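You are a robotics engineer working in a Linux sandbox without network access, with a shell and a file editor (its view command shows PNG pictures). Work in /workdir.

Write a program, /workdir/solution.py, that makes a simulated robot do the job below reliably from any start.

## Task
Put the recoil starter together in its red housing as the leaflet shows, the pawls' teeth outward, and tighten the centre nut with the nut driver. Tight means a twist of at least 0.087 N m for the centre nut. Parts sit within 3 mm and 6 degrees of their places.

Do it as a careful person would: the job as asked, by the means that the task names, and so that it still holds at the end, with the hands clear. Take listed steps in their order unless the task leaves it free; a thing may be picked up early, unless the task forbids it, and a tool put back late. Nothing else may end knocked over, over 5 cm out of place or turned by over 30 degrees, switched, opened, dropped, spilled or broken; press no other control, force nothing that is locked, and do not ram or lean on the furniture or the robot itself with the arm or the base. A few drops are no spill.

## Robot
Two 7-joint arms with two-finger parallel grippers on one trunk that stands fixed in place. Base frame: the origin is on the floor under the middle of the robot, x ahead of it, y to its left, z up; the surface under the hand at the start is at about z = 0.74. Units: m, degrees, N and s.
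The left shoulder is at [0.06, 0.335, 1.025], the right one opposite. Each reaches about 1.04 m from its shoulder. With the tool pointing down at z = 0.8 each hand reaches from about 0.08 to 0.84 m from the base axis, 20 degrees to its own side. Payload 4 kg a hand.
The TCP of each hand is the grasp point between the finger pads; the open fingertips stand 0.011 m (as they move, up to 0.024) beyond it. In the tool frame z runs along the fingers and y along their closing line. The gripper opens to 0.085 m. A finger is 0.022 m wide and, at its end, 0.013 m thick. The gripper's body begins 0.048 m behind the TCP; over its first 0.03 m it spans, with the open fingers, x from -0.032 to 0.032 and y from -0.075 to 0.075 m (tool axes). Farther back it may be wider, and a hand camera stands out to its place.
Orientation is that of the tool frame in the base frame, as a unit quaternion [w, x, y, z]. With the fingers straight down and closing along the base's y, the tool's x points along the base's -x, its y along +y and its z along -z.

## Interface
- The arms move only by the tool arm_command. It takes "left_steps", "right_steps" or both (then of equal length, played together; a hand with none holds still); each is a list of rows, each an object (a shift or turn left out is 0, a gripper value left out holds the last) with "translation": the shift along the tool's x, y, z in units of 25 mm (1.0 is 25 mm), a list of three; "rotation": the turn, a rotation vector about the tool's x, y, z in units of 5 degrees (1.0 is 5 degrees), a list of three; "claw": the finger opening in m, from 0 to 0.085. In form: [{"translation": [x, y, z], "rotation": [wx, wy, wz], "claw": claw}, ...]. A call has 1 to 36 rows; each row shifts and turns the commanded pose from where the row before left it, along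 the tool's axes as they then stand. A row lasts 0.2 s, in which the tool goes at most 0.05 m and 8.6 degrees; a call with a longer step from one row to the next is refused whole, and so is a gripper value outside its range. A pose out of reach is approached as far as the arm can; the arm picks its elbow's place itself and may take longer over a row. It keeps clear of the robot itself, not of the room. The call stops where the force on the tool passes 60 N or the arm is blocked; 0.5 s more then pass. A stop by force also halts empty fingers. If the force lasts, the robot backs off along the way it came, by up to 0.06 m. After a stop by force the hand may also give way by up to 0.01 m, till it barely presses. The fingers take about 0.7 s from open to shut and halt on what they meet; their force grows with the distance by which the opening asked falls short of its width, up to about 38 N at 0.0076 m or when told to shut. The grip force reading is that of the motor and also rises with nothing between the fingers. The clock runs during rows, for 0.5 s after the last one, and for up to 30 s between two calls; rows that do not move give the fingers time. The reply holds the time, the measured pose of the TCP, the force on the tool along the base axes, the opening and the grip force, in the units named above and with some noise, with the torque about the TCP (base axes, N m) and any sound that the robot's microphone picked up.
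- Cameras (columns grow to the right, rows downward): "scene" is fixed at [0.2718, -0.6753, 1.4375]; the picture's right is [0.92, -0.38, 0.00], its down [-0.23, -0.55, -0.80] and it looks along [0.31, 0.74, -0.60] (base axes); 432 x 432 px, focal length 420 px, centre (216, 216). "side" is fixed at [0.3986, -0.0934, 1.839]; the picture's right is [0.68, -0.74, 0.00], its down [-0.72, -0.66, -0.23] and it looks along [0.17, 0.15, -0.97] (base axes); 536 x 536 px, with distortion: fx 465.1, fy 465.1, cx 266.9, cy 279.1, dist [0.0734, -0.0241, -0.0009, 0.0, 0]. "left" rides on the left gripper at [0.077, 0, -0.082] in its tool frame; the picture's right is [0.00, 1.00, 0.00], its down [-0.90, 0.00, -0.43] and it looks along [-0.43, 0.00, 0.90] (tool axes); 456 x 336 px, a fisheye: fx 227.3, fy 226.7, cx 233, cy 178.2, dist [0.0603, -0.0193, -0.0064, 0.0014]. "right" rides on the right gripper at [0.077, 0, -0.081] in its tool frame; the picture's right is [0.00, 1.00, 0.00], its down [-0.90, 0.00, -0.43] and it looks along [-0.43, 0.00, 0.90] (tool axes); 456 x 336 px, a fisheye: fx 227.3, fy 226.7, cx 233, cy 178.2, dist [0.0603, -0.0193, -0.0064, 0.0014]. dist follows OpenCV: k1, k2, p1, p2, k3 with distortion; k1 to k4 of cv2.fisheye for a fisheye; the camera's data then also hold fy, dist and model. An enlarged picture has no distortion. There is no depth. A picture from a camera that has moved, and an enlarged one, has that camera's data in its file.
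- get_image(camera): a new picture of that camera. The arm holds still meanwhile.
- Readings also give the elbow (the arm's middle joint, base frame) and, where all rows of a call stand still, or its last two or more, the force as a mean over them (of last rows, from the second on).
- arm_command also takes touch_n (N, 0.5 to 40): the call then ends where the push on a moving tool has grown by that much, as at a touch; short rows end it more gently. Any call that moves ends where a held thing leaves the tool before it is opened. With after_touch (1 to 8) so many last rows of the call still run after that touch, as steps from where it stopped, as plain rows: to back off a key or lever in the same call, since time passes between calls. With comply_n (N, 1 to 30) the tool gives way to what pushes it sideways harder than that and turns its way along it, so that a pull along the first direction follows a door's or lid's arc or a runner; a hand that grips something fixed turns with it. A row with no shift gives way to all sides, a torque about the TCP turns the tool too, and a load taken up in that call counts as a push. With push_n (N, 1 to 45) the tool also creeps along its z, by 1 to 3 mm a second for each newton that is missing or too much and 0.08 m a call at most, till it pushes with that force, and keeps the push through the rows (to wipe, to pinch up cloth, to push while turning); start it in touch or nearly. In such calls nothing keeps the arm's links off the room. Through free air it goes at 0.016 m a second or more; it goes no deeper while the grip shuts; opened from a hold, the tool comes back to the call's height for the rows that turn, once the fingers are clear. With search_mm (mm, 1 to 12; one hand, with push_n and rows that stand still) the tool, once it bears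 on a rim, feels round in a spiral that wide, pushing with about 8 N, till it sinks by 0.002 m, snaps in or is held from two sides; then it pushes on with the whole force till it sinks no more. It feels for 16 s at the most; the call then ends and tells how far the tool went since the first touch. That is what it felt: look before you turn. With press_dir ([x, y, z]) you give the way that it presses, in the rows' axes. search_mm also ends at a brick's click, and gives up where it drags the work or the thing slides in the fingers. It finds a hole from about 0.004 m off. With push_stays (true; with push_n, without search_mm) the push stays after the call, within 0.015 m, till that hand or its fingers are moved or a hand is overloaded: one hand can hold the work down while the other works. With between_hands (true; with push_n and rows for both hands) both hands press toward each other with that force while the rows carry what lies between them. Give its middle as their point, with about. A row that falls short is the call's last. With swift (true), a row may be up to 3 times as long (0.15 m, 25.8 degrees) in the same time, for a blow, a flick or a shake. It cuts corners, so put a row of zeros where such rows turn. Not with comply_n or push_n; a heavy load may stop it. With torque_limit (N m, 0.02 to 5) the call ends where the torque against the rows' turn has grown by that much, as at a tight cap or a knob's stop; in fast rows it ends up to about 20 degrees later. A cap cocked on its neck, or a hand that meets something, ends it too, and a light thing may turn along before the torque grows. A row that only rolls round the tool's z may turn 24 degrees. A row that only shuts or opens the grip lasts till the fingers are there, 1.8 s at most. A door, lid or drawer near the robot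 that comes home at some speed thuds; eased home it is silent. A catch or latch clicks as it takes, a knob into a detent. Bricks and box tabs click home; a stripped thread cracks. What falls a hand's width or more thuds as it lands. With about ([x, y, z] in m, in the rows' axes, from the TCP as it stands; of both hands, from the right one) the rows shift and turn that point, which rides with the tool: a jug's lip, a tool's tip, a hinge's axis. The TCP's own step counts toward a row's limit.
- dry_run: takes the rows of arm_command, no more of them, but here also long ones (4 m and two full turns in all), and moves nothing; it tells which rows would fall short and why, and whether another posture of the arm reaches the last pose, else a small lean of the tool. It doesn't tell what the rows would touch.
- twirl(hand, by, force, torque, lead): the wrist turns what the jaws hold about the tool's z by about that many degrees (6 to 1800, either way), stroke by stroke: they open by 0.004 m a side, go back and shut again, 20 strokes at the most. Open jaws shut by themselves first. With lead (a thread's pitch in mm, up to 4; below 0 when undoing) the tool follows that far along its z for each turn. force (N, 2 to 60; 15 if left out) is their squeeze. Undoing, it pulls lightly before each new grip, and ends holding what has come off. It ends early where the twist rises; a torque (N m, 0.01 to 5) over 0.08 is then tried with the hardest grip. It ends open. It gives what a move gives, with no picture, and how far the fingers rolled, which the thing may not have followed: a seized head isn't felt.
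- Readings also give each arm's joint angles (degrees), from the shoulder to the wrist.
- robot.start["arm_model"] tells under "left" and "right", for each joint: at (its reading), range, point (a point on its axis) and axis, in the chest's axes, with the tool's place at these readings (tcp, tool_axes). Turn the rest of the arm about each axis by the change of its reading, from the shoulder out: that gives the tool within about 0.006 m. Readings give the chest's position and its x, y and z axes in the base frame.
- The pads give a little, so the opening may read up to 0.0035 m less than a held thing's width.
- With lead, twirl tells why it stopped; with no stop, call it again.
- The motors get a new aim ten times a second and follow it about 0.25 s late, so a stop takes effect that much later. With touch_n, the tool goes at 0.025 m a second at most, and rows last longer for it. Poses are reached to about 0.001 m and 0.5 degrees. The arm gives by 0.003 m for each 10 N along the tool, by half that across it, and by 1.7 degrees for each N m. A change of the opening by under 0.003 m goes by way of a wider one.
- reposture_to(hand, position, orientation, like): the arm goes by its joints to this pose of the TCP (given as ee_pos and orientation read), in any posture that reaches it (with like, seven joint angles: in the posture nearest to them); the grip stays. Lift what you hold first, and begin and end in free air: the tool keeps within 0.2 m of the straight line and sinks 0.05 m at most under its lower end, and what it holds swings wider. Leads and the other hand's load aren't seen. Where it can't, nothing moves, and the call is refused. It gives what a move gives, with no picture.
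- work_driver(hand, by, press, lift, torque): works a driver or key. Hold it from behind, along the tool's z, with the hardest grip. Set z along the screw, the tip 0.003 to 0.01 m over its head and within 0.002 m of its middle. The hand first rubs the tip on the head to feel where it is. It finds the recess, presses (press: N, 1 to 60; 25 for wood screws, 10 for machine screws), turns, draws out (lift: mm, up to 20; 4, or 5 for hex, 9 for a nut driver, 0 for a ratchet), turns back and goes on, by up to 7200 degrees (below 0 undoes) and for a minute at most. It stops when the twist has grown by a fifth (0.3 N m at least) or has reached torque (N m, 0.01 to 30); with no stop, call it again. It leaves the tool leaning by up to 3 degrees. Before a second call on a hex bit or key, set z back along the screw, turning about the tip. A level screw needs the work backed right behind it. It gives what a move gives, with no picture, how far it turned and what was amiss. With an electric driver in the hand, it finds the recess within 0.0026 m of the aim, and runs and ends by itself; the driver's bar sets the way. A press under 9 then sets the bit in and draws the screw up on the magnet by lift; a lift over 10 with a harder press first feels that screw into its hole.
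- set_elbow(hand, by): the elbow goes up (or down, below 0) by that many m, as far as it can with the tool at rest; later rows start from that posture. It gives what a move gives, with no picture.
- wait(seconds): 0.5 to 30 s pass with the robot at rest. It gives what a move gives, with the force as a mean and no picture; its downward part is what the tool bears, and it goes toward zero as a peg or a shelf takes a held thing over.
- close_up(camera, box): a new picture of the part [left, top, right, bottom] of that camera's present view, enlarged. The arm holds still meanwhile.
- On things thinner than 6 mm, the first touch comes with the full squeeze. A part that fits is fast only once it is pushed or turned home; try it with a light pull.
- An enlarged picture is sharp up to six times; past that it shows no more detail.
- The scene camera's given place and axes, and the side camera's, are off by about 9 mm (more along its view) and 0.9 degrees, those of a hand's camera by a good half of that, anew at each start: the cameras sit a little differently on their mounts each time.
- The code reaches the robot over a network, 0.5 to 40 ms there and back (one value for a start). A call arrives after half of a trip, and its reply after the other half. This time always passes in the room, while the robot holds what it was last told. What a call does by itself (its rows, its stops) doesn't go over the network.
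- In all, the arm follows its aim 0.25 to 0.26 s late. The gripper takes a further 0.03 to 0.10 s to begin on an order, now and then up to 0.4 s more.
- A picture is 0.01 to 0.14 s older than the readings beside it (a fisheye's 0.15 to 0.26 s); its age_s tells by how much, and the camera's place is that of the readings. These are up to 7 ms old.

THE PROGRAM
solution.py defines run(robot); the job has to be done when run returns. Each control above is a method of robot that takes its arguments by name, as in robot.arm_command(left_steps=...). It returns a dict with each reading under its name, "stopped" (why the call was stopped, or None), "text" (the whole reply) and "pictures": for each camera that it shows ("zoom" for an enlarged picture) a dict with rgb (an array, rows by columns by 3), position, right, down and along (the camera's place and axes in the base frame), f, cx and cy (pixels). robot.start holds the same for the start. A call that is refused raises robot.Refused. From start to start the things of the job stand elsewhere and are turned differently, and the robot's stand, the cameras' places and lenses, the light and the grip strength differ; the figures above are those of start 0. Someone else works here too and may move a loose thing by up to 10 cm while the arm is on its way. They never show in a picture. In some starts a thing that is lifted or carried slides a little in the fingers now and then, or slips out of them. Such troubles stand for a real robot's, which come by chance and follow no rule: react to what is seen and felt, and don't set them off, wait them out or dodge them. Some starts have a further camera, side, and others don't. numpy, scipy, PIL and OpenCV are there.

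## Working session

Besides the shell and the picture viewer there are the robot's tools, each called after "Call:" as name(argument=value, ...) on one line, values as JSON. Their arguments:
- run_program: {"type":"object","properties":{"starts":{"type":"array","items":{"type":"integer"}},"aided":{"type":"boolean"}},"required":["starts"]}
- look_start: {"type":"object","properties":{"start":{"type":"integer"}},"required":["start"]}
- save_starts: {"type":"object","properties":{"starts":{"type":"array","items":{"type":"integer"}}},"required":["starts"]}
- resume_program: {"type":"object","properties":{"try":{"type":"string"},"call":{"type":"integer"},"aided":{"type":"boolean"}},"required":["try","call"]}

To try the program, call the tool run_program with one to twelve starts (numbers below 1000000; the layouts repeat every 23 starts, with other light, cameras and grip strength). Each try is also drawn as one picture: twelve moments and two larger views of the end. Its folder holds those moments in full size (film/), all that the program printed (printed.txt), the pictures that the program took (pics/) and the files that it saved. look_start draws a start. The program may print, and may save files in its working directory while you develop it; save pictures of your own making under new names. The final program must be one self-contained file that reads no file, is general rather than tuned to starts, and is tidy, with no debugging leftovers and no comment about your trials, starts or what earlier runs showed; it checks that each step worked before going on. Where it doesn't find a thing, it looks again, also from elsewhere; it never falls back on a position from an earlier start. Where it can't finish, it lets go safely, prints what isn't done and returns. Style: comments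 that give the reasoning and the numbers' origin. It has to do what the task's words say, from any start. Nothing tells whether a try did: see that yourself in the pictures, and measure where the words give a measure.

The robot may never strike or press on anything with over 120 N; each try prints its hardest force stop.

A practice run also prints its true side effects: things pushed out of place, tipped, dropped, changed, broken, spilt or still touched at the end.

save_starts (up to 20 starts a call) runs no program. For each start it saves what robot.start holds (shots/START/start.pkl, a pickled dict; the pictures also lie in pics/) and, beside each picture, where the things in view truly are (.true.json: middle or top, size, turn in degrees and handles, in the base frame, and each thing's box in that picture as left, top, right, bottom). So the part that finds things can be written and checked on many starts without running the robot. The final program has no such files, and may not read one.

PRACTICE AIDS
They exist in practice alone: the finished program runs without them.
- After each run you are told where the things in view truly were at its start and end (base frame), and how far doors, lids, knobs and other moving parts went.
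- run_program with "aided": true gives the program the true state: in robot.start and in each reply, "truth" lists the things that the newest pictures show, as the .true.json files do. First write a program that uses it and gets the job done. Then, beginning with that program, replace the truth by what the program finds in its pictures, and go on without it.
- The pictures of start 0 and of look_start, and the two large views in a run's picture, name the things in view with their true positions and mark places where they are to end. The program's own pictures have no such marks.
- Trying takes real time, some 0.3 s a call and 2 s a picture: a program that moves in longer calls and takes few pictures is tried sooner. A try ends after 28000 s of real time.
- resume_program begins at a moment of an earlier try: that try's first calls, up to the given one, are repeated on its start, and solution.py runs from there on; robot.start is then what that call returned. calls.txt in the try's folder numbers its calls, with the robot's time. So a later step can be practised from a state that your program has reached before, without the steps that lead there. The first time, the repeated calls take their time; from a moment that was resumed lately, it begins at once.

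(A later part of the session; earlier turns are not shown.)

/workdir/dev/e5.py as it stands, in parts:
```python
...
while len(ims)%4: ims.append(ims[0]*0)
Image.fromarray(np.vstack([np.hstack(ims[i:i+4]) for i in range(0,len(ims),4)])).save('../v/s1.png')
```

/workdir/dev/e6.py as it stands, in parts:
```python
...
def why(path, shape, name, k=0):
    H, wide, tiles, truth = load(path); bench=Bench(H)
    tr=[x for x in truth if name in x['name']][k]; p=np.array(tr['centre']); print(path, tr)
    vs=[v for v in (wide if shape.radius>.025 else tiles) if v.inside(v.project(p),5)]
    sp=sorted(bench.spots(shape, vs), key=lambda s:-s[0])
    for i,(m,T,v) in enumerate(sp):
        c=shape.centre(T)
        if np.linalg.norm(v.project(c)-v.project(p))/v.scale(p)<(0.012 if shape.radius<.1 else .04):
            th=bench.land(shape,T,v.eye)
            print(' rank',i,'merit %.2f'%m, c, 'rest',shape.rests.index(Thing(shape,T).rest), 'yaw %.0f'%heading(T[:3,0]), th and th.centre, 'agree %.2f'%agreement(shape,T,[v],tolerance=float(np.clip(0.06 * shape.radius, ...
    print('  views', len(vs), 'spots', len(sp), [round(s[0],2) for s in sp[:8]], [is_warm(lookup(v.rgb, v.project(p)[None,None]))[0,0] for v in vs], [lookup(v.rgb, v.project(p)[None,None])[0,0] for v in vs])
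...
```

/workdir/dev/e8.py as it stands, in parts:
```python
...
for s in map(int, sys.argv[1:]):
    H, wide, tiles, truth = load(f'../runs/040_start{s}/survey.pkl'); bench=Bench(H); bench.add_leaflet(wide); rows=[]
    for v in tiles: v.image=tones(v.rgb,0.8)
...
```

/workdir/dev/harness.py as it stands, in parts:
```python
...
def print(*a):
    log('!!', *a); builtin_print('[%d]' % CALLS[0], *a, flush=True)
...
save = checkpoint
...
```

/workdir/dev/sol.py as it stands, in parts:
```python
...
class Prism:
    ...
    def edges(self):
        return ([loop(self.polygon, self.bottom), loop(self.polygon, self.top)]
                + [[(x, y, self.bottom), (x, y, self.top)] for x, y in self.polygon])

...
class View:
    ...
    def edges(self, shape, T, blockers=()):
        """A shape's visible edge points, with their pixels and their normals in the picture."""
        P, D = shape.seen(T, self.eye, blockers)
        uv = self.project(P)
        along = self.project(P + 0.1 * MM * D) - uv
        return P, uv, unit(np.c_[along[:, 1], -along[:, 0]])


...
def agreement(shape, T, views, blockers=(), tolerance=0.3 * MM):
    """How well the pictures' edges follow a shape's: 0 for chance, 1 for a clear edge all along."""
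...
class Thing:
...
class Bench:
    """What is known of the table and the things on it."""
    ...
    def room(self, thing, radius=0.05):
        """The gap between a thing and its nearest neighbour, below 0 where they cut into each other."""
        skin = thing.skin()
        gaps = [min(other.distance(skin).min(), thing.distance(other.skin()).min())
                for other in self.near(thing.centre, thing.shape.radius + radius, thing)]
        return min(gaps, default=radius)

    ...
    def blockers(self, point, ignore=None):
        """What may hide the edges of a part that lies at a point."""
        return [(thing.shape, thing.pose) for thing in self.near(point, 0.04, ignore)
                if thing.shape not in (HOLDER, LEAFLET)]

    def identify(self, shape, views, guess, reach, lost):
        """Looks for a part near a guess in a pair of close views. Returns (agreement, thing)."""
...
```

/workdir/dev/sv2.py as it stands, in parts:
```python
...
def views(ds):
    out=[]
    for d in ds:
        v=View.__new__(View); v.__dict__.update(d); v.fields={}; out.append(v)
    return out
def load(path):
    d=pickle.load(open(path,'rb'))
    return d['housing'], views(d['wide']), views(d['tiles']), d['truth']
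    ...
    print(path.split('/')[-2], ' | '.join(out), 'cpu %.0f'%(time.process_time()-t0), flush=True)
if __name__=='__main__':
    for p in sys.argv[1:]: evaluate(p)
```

```bash
cd /workdir; for r in 042_start23 042_start10; do echo == $r; grep -v "^      \|CHECKPOINT\|hover\|grip \|inhand\|insert" runs/$r/log.txt | cut -c1-190 | awk '/stock/{f=1} f||/nut/'; done
```

```text
== 042_start23
[67 120] confirm nut driver [2.22]
[92 218] inspect centre nut 0.73 [0.7702, -0.1259, 0.7425] 0 0 [([0.77, -0.126, 0.742], -126.0, 0)] 
[92 218] stock 
[103 237] DROP spring cassette 0.079 [([0.713, 0.151, 0.746], -25.0, 180)]
[103 237] !! Trying again, as the test dropped it.
[108 242] seat spring cassette 0.02 [-0.16 -0.22 -1.33] 2.1 0.2 [([0.713, 0.151, 0.746], -25.0, 180)]
[113 247]   leaning? 0.04 0.13 53 [0.5805, 0.0536, 0.8216]
[113 247] inspect spring cassette 0.0 [0.5757, 0.0623, 0.832] 0 3 [([0.713, 0.151, 0.746], -25.0, 180)] 
[129 270] inspect spring cassette 0.78 [0.7128, 0.1516, 0.7462] 0 0 [([0.713, 0.151, 0.746], -25.0, 180)] 
[149 299] seat spring cassette 0.87 [ 0.01  0.31 -2.  ] 2.8 0.3 [([0.554, 0.05, 0.762], -42.0, 180)]
[158 315]   SOUND thud
[160 316] DROP blue washer 0.105 [([0.57, -0.126, 0.742], -3.0, 180)]
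[160 316] !! Trying again, as the test dropped it.
[165 321] seat blue washer 0.22 [-0.65  0.07 -4.7 ] 0.4 0.1 [([0.57, -0.126, 0.742], -3.0, 180)]
[170 326] inspect blue washer 0.0 [0.5512, 0.0497, 0.8836] 0 1 [([0.57, -0.126, 0.742], -3.0, 180)] 
[186 348] inspect blue washer 0.91 [0.5704, -0.1252, 0.7426] 0 0 [([0.57, -0.126, 0.742], -3.0, 180)] 
[206 377] seat blue washer 0.91 [-0.37  0.27 -0.23] 2.0 -0.3 []
[217 394] DROP rope reel 0.032 []
[217 394] !! Trying again, as the test dropped it.
[222 401] seat rope reel 0.06 [-1.1   0.43  0.55] 0.7 0.3 []
[227 407]   leaning? 0.17 0.12 14 [0.5627, 0.0535, 0.8109]
[227 407] inspect rope reel 0.0 [0.5644, 0.0459, 0.7935] 0 2 [] 
[243 463]   leaning? 0.26 0.83 23 [0.5472, 0.1764, 0.7813]
[243 463] inspect rope reel 0.83 [0.5472, 0.1764, 0.7813] 0 23 [] 
[243 463] relocate rope reel False left [0.5452, 0.2701, 0.7402]
[254 513]   stop arm_command stopped in row 1 (left hand): the force on the tool changed 
[261 524] inspect rope reel 0.8 [0.5454, 0.2705, 0.7551] 0 0 [] 
[281 561] seat rope reel 0.84 [-1.16  0.29  0.72] 0.5 -0.0 [([0.554, 0.05, 0.788], 92.0, 0)]
[281 561] relocate pawl False left [0.7098, 0.1618, 0.7402]
[291 579]   stop arm_command stopped in row 4 (left hand): the force on the tool changed 
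[304 594] DROP pawl 0.076 [([0.703, 0.157, 0.747], -148.0, 0), ([0.494, -0.121, 0.75], 124.0, 90)]
[304 594] !! Trying again, as the test dropped it.
[309 601] seat pawl 0.33 [ 1.4  -0.46 -9.7 ] 2.1 -0.7 [([0.703, 0.157, 0.747], -148.0, 0), ([0.494, -0.121, 0.75], 124.0, 90)]
[314 607] inspect pawl 0.79 [0.7027, 0.1571, 0.7476] 0 0 [([0.703, 0.157, 0.747], -148.0, 0), ([0.494, -0.121, 0.75], 124.0, 90)] 
[318 614]   leaning? 0.54 0.54 34 [0.5516, 0.0833, 0.8004]
[318 614] inspect pawl 0.0 [0.5393, 0.0773, 0.7966] 0 3 [([0.703, 0.157, 0.747], -148.0, 0), ([0.494, -0.121, 0.75], 124.0, 90)] 
[334 663]   leaning? 0.65 0.43 18 [0.4595, 0.049, 0.7661]
[334 663] inspect pawl 0.0 [0.4711, 0.0762, 0.7368] 6 0 [([0.703, 0.157, 0.747], -148.0, 0), ([0.494, -0.121, 0.75], 124.0, 90)] 
[338 698]   leaning? 0.2 0.75 25 [0.5157, 0.1096, 0.748]
[338 698] inspect pawl 0.0 [0.5157, 0.1096, 0.748] 3 25 [([0.703, 0.157, 0.747], -148.0, 0), ([0.494, -0.121, 0.75], 124.0, 90)] 
[342 732]   leaning? 0.39 0.42 31 [0.5994, 0.1257, 0.7732]
[342 732] inspect pawl 0.0 [0.6013, 0.13, 0.7724] 5 5 [([0.703, 0.157, 0.747], -148.0, 0), ([0.494, -0.121, 0.75], 124.0, 90)] 
[346 766]   leaning? 0.46 0.6 23 [0.4806, 0.0251, 0.7743]
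[346 766] inspect pawl 0.46 [0.4635, -0.0047, 0.7609] 6 8 [([0.703, 0.157, 0.747], -148.0, 0), ([0.494, -0.121, 0.75], 124.0, 90)] 
[350 802]   leaning? 0.45 0.52 37 [0.4838, 0.0208, 0.7691]
[350 802] inspect pawl 0.45 [0.4841, 0.0202, 0.7711] 1 4 [([0.703, 0.157, 0.747], -148.0, 0), ([0.494, -0.121, 0.75], 124.0, 90)] 
[385 880] inspect pawl 0.86 [0.4938, -0.1208, 0.7499] 1 0 [([0.703, 0.157, 0.747], -148.0, 0), ([0.494, -0.121, 0.75], 124.0, 90)] 
[385 880] relocate pawl False right [0.5139, -0.1973, 0.761]
[418 935] seat pawl 0.81 [-0.32 -0.42  1.18] 0.7 -0.7 [([0.554, 0.018, 0.805], -89.0, 0), ([0.515, -0.189, 0.766], 64.0, 90)]
[423 944] inspect pawl 0.81 [0.5155, -0.1889, 0.7659] 1 0 [([0.554, 0.018, 0.805], -89.0, 0), ([0.515, -0.189, 0.766], 64.0, 90)] 
[423 944] relocate pawl True left [0.7093, 0.1601, 0.7407]
[442 975] inspect pawl 0.81 [0.7035, 0.1603, 0.7476] 0 0 [([0.554, 0.018, 0.805], -89.0, 0), ([0.703, 0.16, 0.747], -180.0, 0)] 
[462 1011] seat pawl 0.74 [-0.57  0.28  1.13] 0.8 -0.1 [([0.556, 0.018, 0.805], -86.0, 0), ([0.552, 0.082, 0.805], 92.0, 0)]
[471 1028]   SOUND thud
[473 1029] DROP friction spring 0.09 [([0.627, -0.026, 0.758], 102.0, 0)]
[473 1029] !! Trying again, as the test dropped it.
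[478 1035] seat friction spring 0.42 [1.44 0.13 0.53] 4.1 -0.3 [([0.627, -0.026, 0.758], 102.0, 0)]
[483 1040]   leaning? 0.36 0.52 21 [0.5528, 0.05, 0.816]
[483 1040] inspect friction spring 0.0 [0.5578, 0.0521, 0.8038] 0 2 [([0.627, -0.026, 0.758], 102.0, 0)] 
[499 1068] inspect friction spring 0.78 [0.6275, -0.0256, 0.7582] 0 0 [([0.627, -0.026, 0.758], 102.0, 0)] 
[519 1092] seat friction spring 0.87 [0.03 0.23 0.16] 0.4 0.6 [([0.555, 0.05, 0.809], 50.0, 0)]
[521 1097] !! Trying again, as the guide plate is no longer where it was.
[527 1104] inspect guide plate 0.04 [0.7677, -0.273, 0.7462] 0 0 [([0.81, -0.326, 0.746], -107.0, 0)] 
[541 1118] inspect guide plate 0.93 [0.8097, -0.3261, 0.7462] 0 0 [([0.81, -0.326, 0.746], -107.0, 0)] 
[551 1130] DROP guide plate 0.084 [([0.704, -0.108, 0.748], -109.0, 169)]
[551 1130] !! Trying again, as the test dropped it.
[556 1135] seat guide plate 0.16 [ 1.62  0.52 -2.96] 1.9 0.3 [([0.704, -0.108, 0.748], -109.0, 169)]
[561 1140]   leaning? 0.14 0.03 35 [0.5674, 0.052, 0.7934]
[561 1140] inspect guide plate 0.0 [0.5651, 0.0506, 0.7996] 0 1 [([0.704, -0.108, 0.748], -109.0, 169)] 
[577 1163]   leaning? 0.59 0.59 12 [0.705, -0.1093, 0.7586]
[577 1163] inspect guide plate 0.59 [0.7049, -0.1093, 0.7585] 0 11 [([0.704, -0.108, 0.748], -109.0, 169)] 
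[581 1171]   leaning? 0.54 0.59 10 [0.705, -0.1094, 0.7574]
[581 1171] inspect guide plate 0.54 [0.7048, -0.109, 0.757] 0 9 [([0.704, -0.108, 0.748], -109.0, 169)] 
[585 1178] inspect guide plate 0.08 [0.4805, 0.1377, 0.7813] 0 2 [([0.704, -0.108, 0.748], -109.0, 169)] 
[590 1189]   leaning? 0.11 0.54 52 [0.75, 0.0918, 0.7277]
[590 1189] inspect guide plate 0.0 [0.739, 0.0992, 0.7644] 0 2 [([0.704, -0.108, 0.748], -109.0, 169)] 
[594 1195]   leaning? 0.22 0.4 55 [0.8653, 0.1459, 0.7761]
[594 1195] inspect guide plate 0.0 [0.8914, 0.1457, 0.7616] 0 1 [([0.704, -0.108, 0.748], -109.0, 169)] 
[629 1227]   leaning? 0.59 0.59 11 [0.7051, -0.1094, 0.7585]
[629 1227] inspect guide plate 0.59 [0.7052, -0.1093, 0.7585] 0 11 [([0.704, -0.108, 0.748], -109.0, 169)] 
[633 1235]   leaning? 0.52 0.57 11 [0.7054, -0.1094, 0.7582]
[633 1235] inspect guide plate 0.52 [0.705, -0.1091, 0.7568] 0 8 [([0.704, -0.108, 0.748], -109.0, 169)] 
[637 1242]   leaning? 0.2 0.24 62 [0.5059, 0.1536, 0.7238]
[637 1242] inspect guide plate 0.0 [0.4874, 0.1339, 0.7525] 0 3 [([0.704, -0.108, 0.748], -109.0, 169)] 
[641 1249] inspect guide plate 0.0 [0.6235, -0.2276, 0.7135] 0 2 [([0.704, -0.108, 0.748], -109.0, 169)] 
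[646 1258] inspect guide plate 0.12 [0.6227, 0.1197, 0.7754] 0 0 [([0.704, -0.108, 0.748], -109.0, 169)] 
[650 1262] inspect guide plate 0.0 [0.5462, 0.0386, 0.8577] 0 1 [([0.704, -0.108, 0.748], -109.0, 169)] 
[655 1270]   leaning? 0.11 0.16 53 [0.5881, -0.2633, 0.8496]
[655 1270] inspect guide plate 0.0 [0.604, -0.2543, 0.764] 0 1 [([0.704, -0.108, 0.748], -109.0, 169)] 
[659 1278] inspect guide plate 0.0 [0.5515, 0.088, 0.8291] 0 2 [([0.704, -0.108, 0.748], -109.0, 169)] 
[664 1288] inspect guide plate 0.05 [0.7211, 0.1073, 0.8049] 0 2 [([0.704, -0.108, 0.748], -109.0, 169)] 
[668 1292] inspect guide plate 0.0 [0.4971, -0.051, 0.7107] 0 0 [([0.704, -0.108, 0.748], -109.0, 169)] 
[672 1298]   leaning? 0.11 0.4 56 [0.878, 0.1408, 0.7552]
[672 1298] inspect guide plate 0.0 [0.9135, 0.1432, 0.7287] 0 2 [([0.704, -0.108, 0.748], -109.0, 169)] 
[707 1330]   leaning? 0.59 0.59 11 [0.7049, -0.1092, 0.7583]
[707 1330] inspect guide plate 0.59 [0.7049, -0.1093, 0.7583] 0 11 [([0.704, -0.108, 0.748], -109.0, 169)] 
[711 1337]   leaning? 0.54 0.57 10 [0.705, -0.1094, 0.7571]
[711 1337] inspect guide plate 0.54 [0.7048, -0.1092, 0.7567] 0 9 [([0.704, -0.108, 0.748], -109.0, 169)] 
[715 1344]   leaning? 0.12 0.09 60 [0.5943, -0.3045, 0.76]
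[715 1344] inspect guide plate 0.0 [0.5994, -0.3214, 0.7584] 0 1 [([0.704, -0.108, 0.748], -109.0, 169)] 
[720 1352] inspect guide plate 0.03 [0.6157, 0.6522, 0.8009] 0 3 [([0.704, -0.108, 0.748], -109.0, 169)] 
[724 1358]   leaning? 0.21 0.6 58 [0.8553, 0.1521, 0.7881]
[724 1358] inspect guide plate 0.0 [0.8918, 0.1458, 0.7593] 0 1 [([0.704, -0.108, 0.748], -109.0, 169)] 
[728 1364]   leaning? 0.05 0.43 45 [0.7387, 0.0709, 0.7438]
[728 1364] inspect guide plate 0.0 [0.7289, 0.0665, 0.7593] 0 2 [([0.704, -0.108, 0.748], -109.0, 169)] 
[732 1370]   leaning? 0.09 0.5 51 [0.7505, 0.0909, 0.726]
[732 1370] inspect guide plate 0.0 [0.7374, 0.0988, 0.761] 0 1 [([0.704, -0.108, 0.748], -109.0, 169)] 
[736 1376] inspect guide plate 0.05 [0.4768, -0.0467, 0.7901] 0 3 [([0.704, -0.108, 0.748], -109.0, 169)] 
[741 1386] inspect guide plate 0.14 [0.607, -0.2325, 0.7622] 0 0 [([0.704, -0.108, 0.748], -109.0, 169)] 
[745 1390] inspect guide plate 0.06 [0.509, -0.3117, 0.7619] 0 0 [([0.704, -0.108, 0.748], -109.0, 169)] 
[745 1390] !! Gave up, as the guide plate is nowhere to be seen: fitting the guide plate
== 042_start10
[79 140] confirm nut driver [2.13]
[107 253] inspect centre nut 0.4 [0.7304, 0.3517, 0.7447] 1 0 [([0.514, -0.104, 0.745], -6.0, 90)] 
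[111 260] inspect centre nut 0.0 [0.7266, 0.3509, 0.7292] 1 3 [([0.514, -0.104, 0.745], -6.0, 90)] 
[115 268] inspect centre nut 0.61 [0.5144, -0.1038, 0.7447] 1 0 [([0.514, -0.104, 0.745], -6.0, 90)] 
[151 300] stock 
[151 300] relocate pawl False left [0.6275, 0.2555, 0.7399]
[175 330] DROP spring cassette 0.062 [([0.662, 0.187, 0.756], -156.0, 160)]
[175 330] !! Trying again, as the test dropped it.
[180 336] seat spring cassette 0.02 [-0.06  0.17 -1.71] 1.4 0.0 [([0.662, 0.187, 0.756], -156.0, 160)]
[185 341] inspect spring cassette 0.0 [0.5551, 0.1007, 0.8419] 0 0 [([0.662, 0.187, 0.756], -156.0, 160)] 
[201 363]   leaning? 0.09 0.28 50 [0.6984, 0.2088, 0.7724]
[201 363] inspect spring cassette 0.0 [0.7078, 0.2131, 0.7597] 0 0 [([0.662, 0.187, 0.756], -156.0, 160)] 
[205 369]   leaning? 0.4 0.56 22 [0.6621, 0.1869, 0.7539]
[205 369] inspect spring cassette 0.0 [0.6649, 0.1868, 0.7537] 0 11 [([0.662, 0.187, 0.756], -156.0, 160)] 
[209 374]   leaning? 0.18 0.37 14 [0.519, 0.055, 0.743]
[209 374] inspect spring cassette 0.0 [0.5139, 0.0643, 0.751] 0 3 [([0.662, 0.187, 0.756], -156.0, 160)] 
[213 380]   leaning? 0.01 0.36 29 [0.5381, 0.1581, 0.7423]
[213 380] inspect spring cassette 0.0 [0.5379, 0.1512, 0.7484] 0 1 [([0.662, 0.187, 0.756], -156.0, 160)] 
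[249 414]   leaning? 0.5 0.61 18 [0.6627, 0.1869, 0.7546]
[249 414] inspect spring cassette 0.0 [0.6627, 0.1869, 0.7546] 0 18 [([0.662, 0.187, 0.756], -156.0, 160)] 
[254 425] inspect spring cassette 0.0 [0.7656, -0.2203, 0.7333] 0 1 [([0.662, 0.187, 0.756], -156.0, 160)] 
[259 433]   leaning? 0.23 0.21 12 [0.545, 0.3496, 0.7586]
[259 433] inspect spring cassette 0.0 [0.5417, 0.3427, 0.7641] 0 1 [([0.662, 0.187, 0.756], -156.0, 160)] 
[263 439]   leaning? 0.23 0.39 64 [0.4906, -0.0004, 0.738]
[263 439] inspect spring cassette 0.0 [0.4838, 0.0127, 0.7448] 0 2 [([0.662, 0.187, 0.756], -156.0, 160)] 
[267 445] inspect spring cassette 0.0 [0.7002, 0.2161, 0.7791] 0 0 [([0.662, 0.187, 0.756], -156.0, 160)] 
[271 450] inspect spring cassette 0.12 [0.4759, 0.1949, 0.7785] 0 1 [([0.662, 0.187, 0.756], -156.0, 160)] 
[276 460]   leaning? 0.25 0.26 12 [0.5878, -0.1487, 0.7665]
[276 460] inspect spring cassette 0.0 [0.5876, -0.1492, 0.7682] 0 2 [([0.662, 0.187, 0.756], -156.0, 160)] 
[280 464]   leaning? 0.15 0.2 55 [0.5892, -0.2936, 0.749]
[280 464] inspect spring cassette 0.0 [0.569, -0.2915, 0.7556] 0 2 [([0.662, 0.187, 0.756], -156.0, 160)] 
[284 469]   leaning? 0.13 0.17 34 [0.5658, -0.2087, 0.7926]
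[284 469] inspect spring cassette 0.0 [0.5789, -0.2039, 0.7626] 0 1 [([0.662, 0.187, 0.756], -156.0, 160)] 
[289 479]   leaning? 0.17 0.18 19 [0.5611, 0.1572, 0.7672]
[289 479] inspect spring cassette 0.0 [0.5377, 0.157, 0.7705] 0 2 [([0.662, 0.187, 0.756], -156.0, 160)] 
[324 512] inspect spring cassette 0.0 [0.7656, -0.2215, 0.7282] 0 0 [([0.662, 0.187, 0.756], -156.0, 160)] 
[329 520]   leaning? 0.54 0.62 19 [0.6623, 0.1868, 0.7548]
[329 520] inspect spring cassette 0.0 [0.6623, 0.1868, 0.7548] 0 19 [([0.662, 0.187, 0.756], -156.0, 160)] 
[333 526] inspect spring cassette 0.02 [0.6676, 0.2037, 0.8165] 0 3 [([0.662, 0.187, 0.756], -156.0, 160)] 
[338 535] inspect spring cassette 0.09 [0.5493, -0.2647, 0.8048] 0 2 [([0.662, 0.187, 0.756], -156.0, 160)] 
[342 540]   leaning? 0.22 0.27 44 [0.581, -0.1482, 0.7618]
[342 540] inspect spring cassette 0.0 [0.5915, -0.1489, 0.7559] 0 3 [([0.662, 0.187, 0.756], -156.0, 160)] 
[346 545]   leaning? 0.11 0.14 35 [0.5176, -0.2826, 0.7486]
[346 545] inspect spring cassette 0.0 [0.496, -0.279, 0.7487] 0 1 [([0.662, 0.187, 0.756], -156.0, 160)] 
[350 550]   leaning? 0.16 0.21 27 [0.5775, -0.2958, 0.7402]
[350 550] inspect spring cassette 0.0 [0.57, -0.2905, 0.752] 0 2 [([0.662, 0.187, 0.756], -156.0, 160)] 
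[355 559] inspect spring cassette 0.1 [0.59, 0.0764, 0.7856] 0 1 [([0.662, 0.187, 0.756], -156.0, 160)] 
[359 564]   leaning? 0.18 0.16 24 [0.4705, -0.1317, 0.7552]
[359 564] inspect spring cassette 0.0 [0.4708, -0.1295, 0.7492] 0 2 [([0.662, 0.187, 0.756], -156.0, 160)] 
[363 571]   leaning? 0.16 0.25 37 [0.5549, 0.3636, 0.7514]
[363 571] inspect spring cassette 0.0 [0.5555, 0.3621, 0.7591] 0 1 [([0.662, 0.187, 0.756], -156.0, 160)] 
[363 571] !! Gave up, as the spring cassette is nowhere to be seen: fitting the spring cassette
```

```bash
cd /workdir/dev; cat > lk.py <<'E'
from sv2 import *
from PIL import Image
SH={v.name:v for v in list(globals().values()) if isinstance(v,Shape)}
def get(path):
    d=pickle.load(open(path,'rb')); b=Bench(d['things'][0][1])
    for n,T,m,s in d['things'][1:]:
        t=Thing(SH[n],T); t.measured,t.seated=m,s; b.things.append(t)
    return b, SH[d['shape']], views(d['views']), d
def draw(v, shape, T, blockers=()):
    im=v.rgb.copy()
    for uv in v.edges(shape,T,blockers)[1]: cv2.circle(im,tuple(int(round(x)) for x in uv),1,(0,255,0),-1)
    return im
def sheet(ims, path, cols=4, size=340):
    ims=[cv2.resize(i,(size,size),interpolation=cv2.INTER_AREA) for i in ims]
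    while len(ims)%cols: ims.append(ims[0]*0)
    Image.fromarray(np.vstack([np.hstack(ims[i:i+cols]) for i in range(0,len(ims),cols)])).save(path)
if __name__=='__main__':
    ims=[]
    for p in sys.argv[1:]:
        b,shape,vs,d=get('../runs/'+p+'.pkl'); t0=time.time()
        score,th=b.identify(shape,vs,d['guess'],d['reach'],d['lost'])
        bl=b.blockers(d['guess'])
        print(p, shape.name, round(score,2), th.centre, shape.rests.index(th.rest), round(th.tilt), 'room %.1f'%(b.room(th,0)*1e3), 'bottom %.1f'%((th.bottom-b.table)*1e3), 'agree %.2f'%agreement(shape,th.pose,vs,bl), [(t['centre'],t.get('tilt')) for t in d['truth']], '%.0fs'%(time.time()-t0))
        ims+=[draw(v,shape,th.pose,bl) for v in vs]
    sheet(ims,'../v/s1.png')
E
ls ../runs/042_start23/look* | head -12 | tr '\n' ' '; OMP_NUM_THREADS=1 python3 lk.py 042_start10/look_205 042_start10/look_329 042_start23/look_129 042_start23/look_67 042_start23/look_577 042_start23/look_338 2>&1 | tail -20
```

```text
../runs/042_start23/look_113.pkl ../runs/042_start23/look_129.pkl ../runs/042_start23/look_170.pkl ../runs/042_start23/look_186.pkl ../runs/042_start23/look_227.pkl ../runs/042_start23/look_243.pkl ../runs/042_start23/look_261.pkl ../runs/042_start23/look_314.pkl ../runs/042_start23/look_318.pkl ../runs/042_start23/look_334.pkl ../runs/042_start23/look_338.pkl ../runs/042_start23/look_342.pkl   leaning? 0.4 0.56 22 [0.662 0.187 0.754]
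042_start10/look_205 spring cassette 0.0 [0.665 0.187 0.754] 0 11 room -8.5 bottom 2.4 agree 0.40 [([0.662, 0.187, 0.756], 160)] 1s
  leaning? 0.54 0.62 19 [0.662 0.187 0.755]
042_start10/look_329 spring cassette 0.0 [0.662 0.187 0.755] 0 19 room -5.4 bottom -0.0 agree 0.62 [([0.662, 0.187, 0.756], 160)] 1s
042_start23/look_129 spring cassette 0.78 [0.713 0.152 0.746] 0 0 room 2.8 bottom -0.0 agree 0.66 [([0.713, 0.151, 0.746], 180)] 0s
042_start23/look_67 spring cassette 0.85 [0.786 0.216 0.746] 0 0 room 0.0 bottom -0.0 agree 0.83 [([0.786, 0.215, 0.746], 0)] 0s
  leaning? 0.59 0.59 12 [ 0.705 -0.109  0.759]
042_start23/look_577 guide plate 0.59 [ 0.705 -0.109  0.758] 0 11 room -1.1 bottom 5.9 agree 0.59 [([0.704, -0.108, 0.748], 169)] 1s
  leaning? 0.2 0.75 25 [0.516 0.11  0.748]
042_start23/look_338 pawl 0.0 [0.516 0.11  0.748] 3 25 room -6.0 bottom -7.9 agree 0.75 [([0.703, 0.157, 0.747], 0), ([0.494, -0.121, 0.75], 90)] 44s
```

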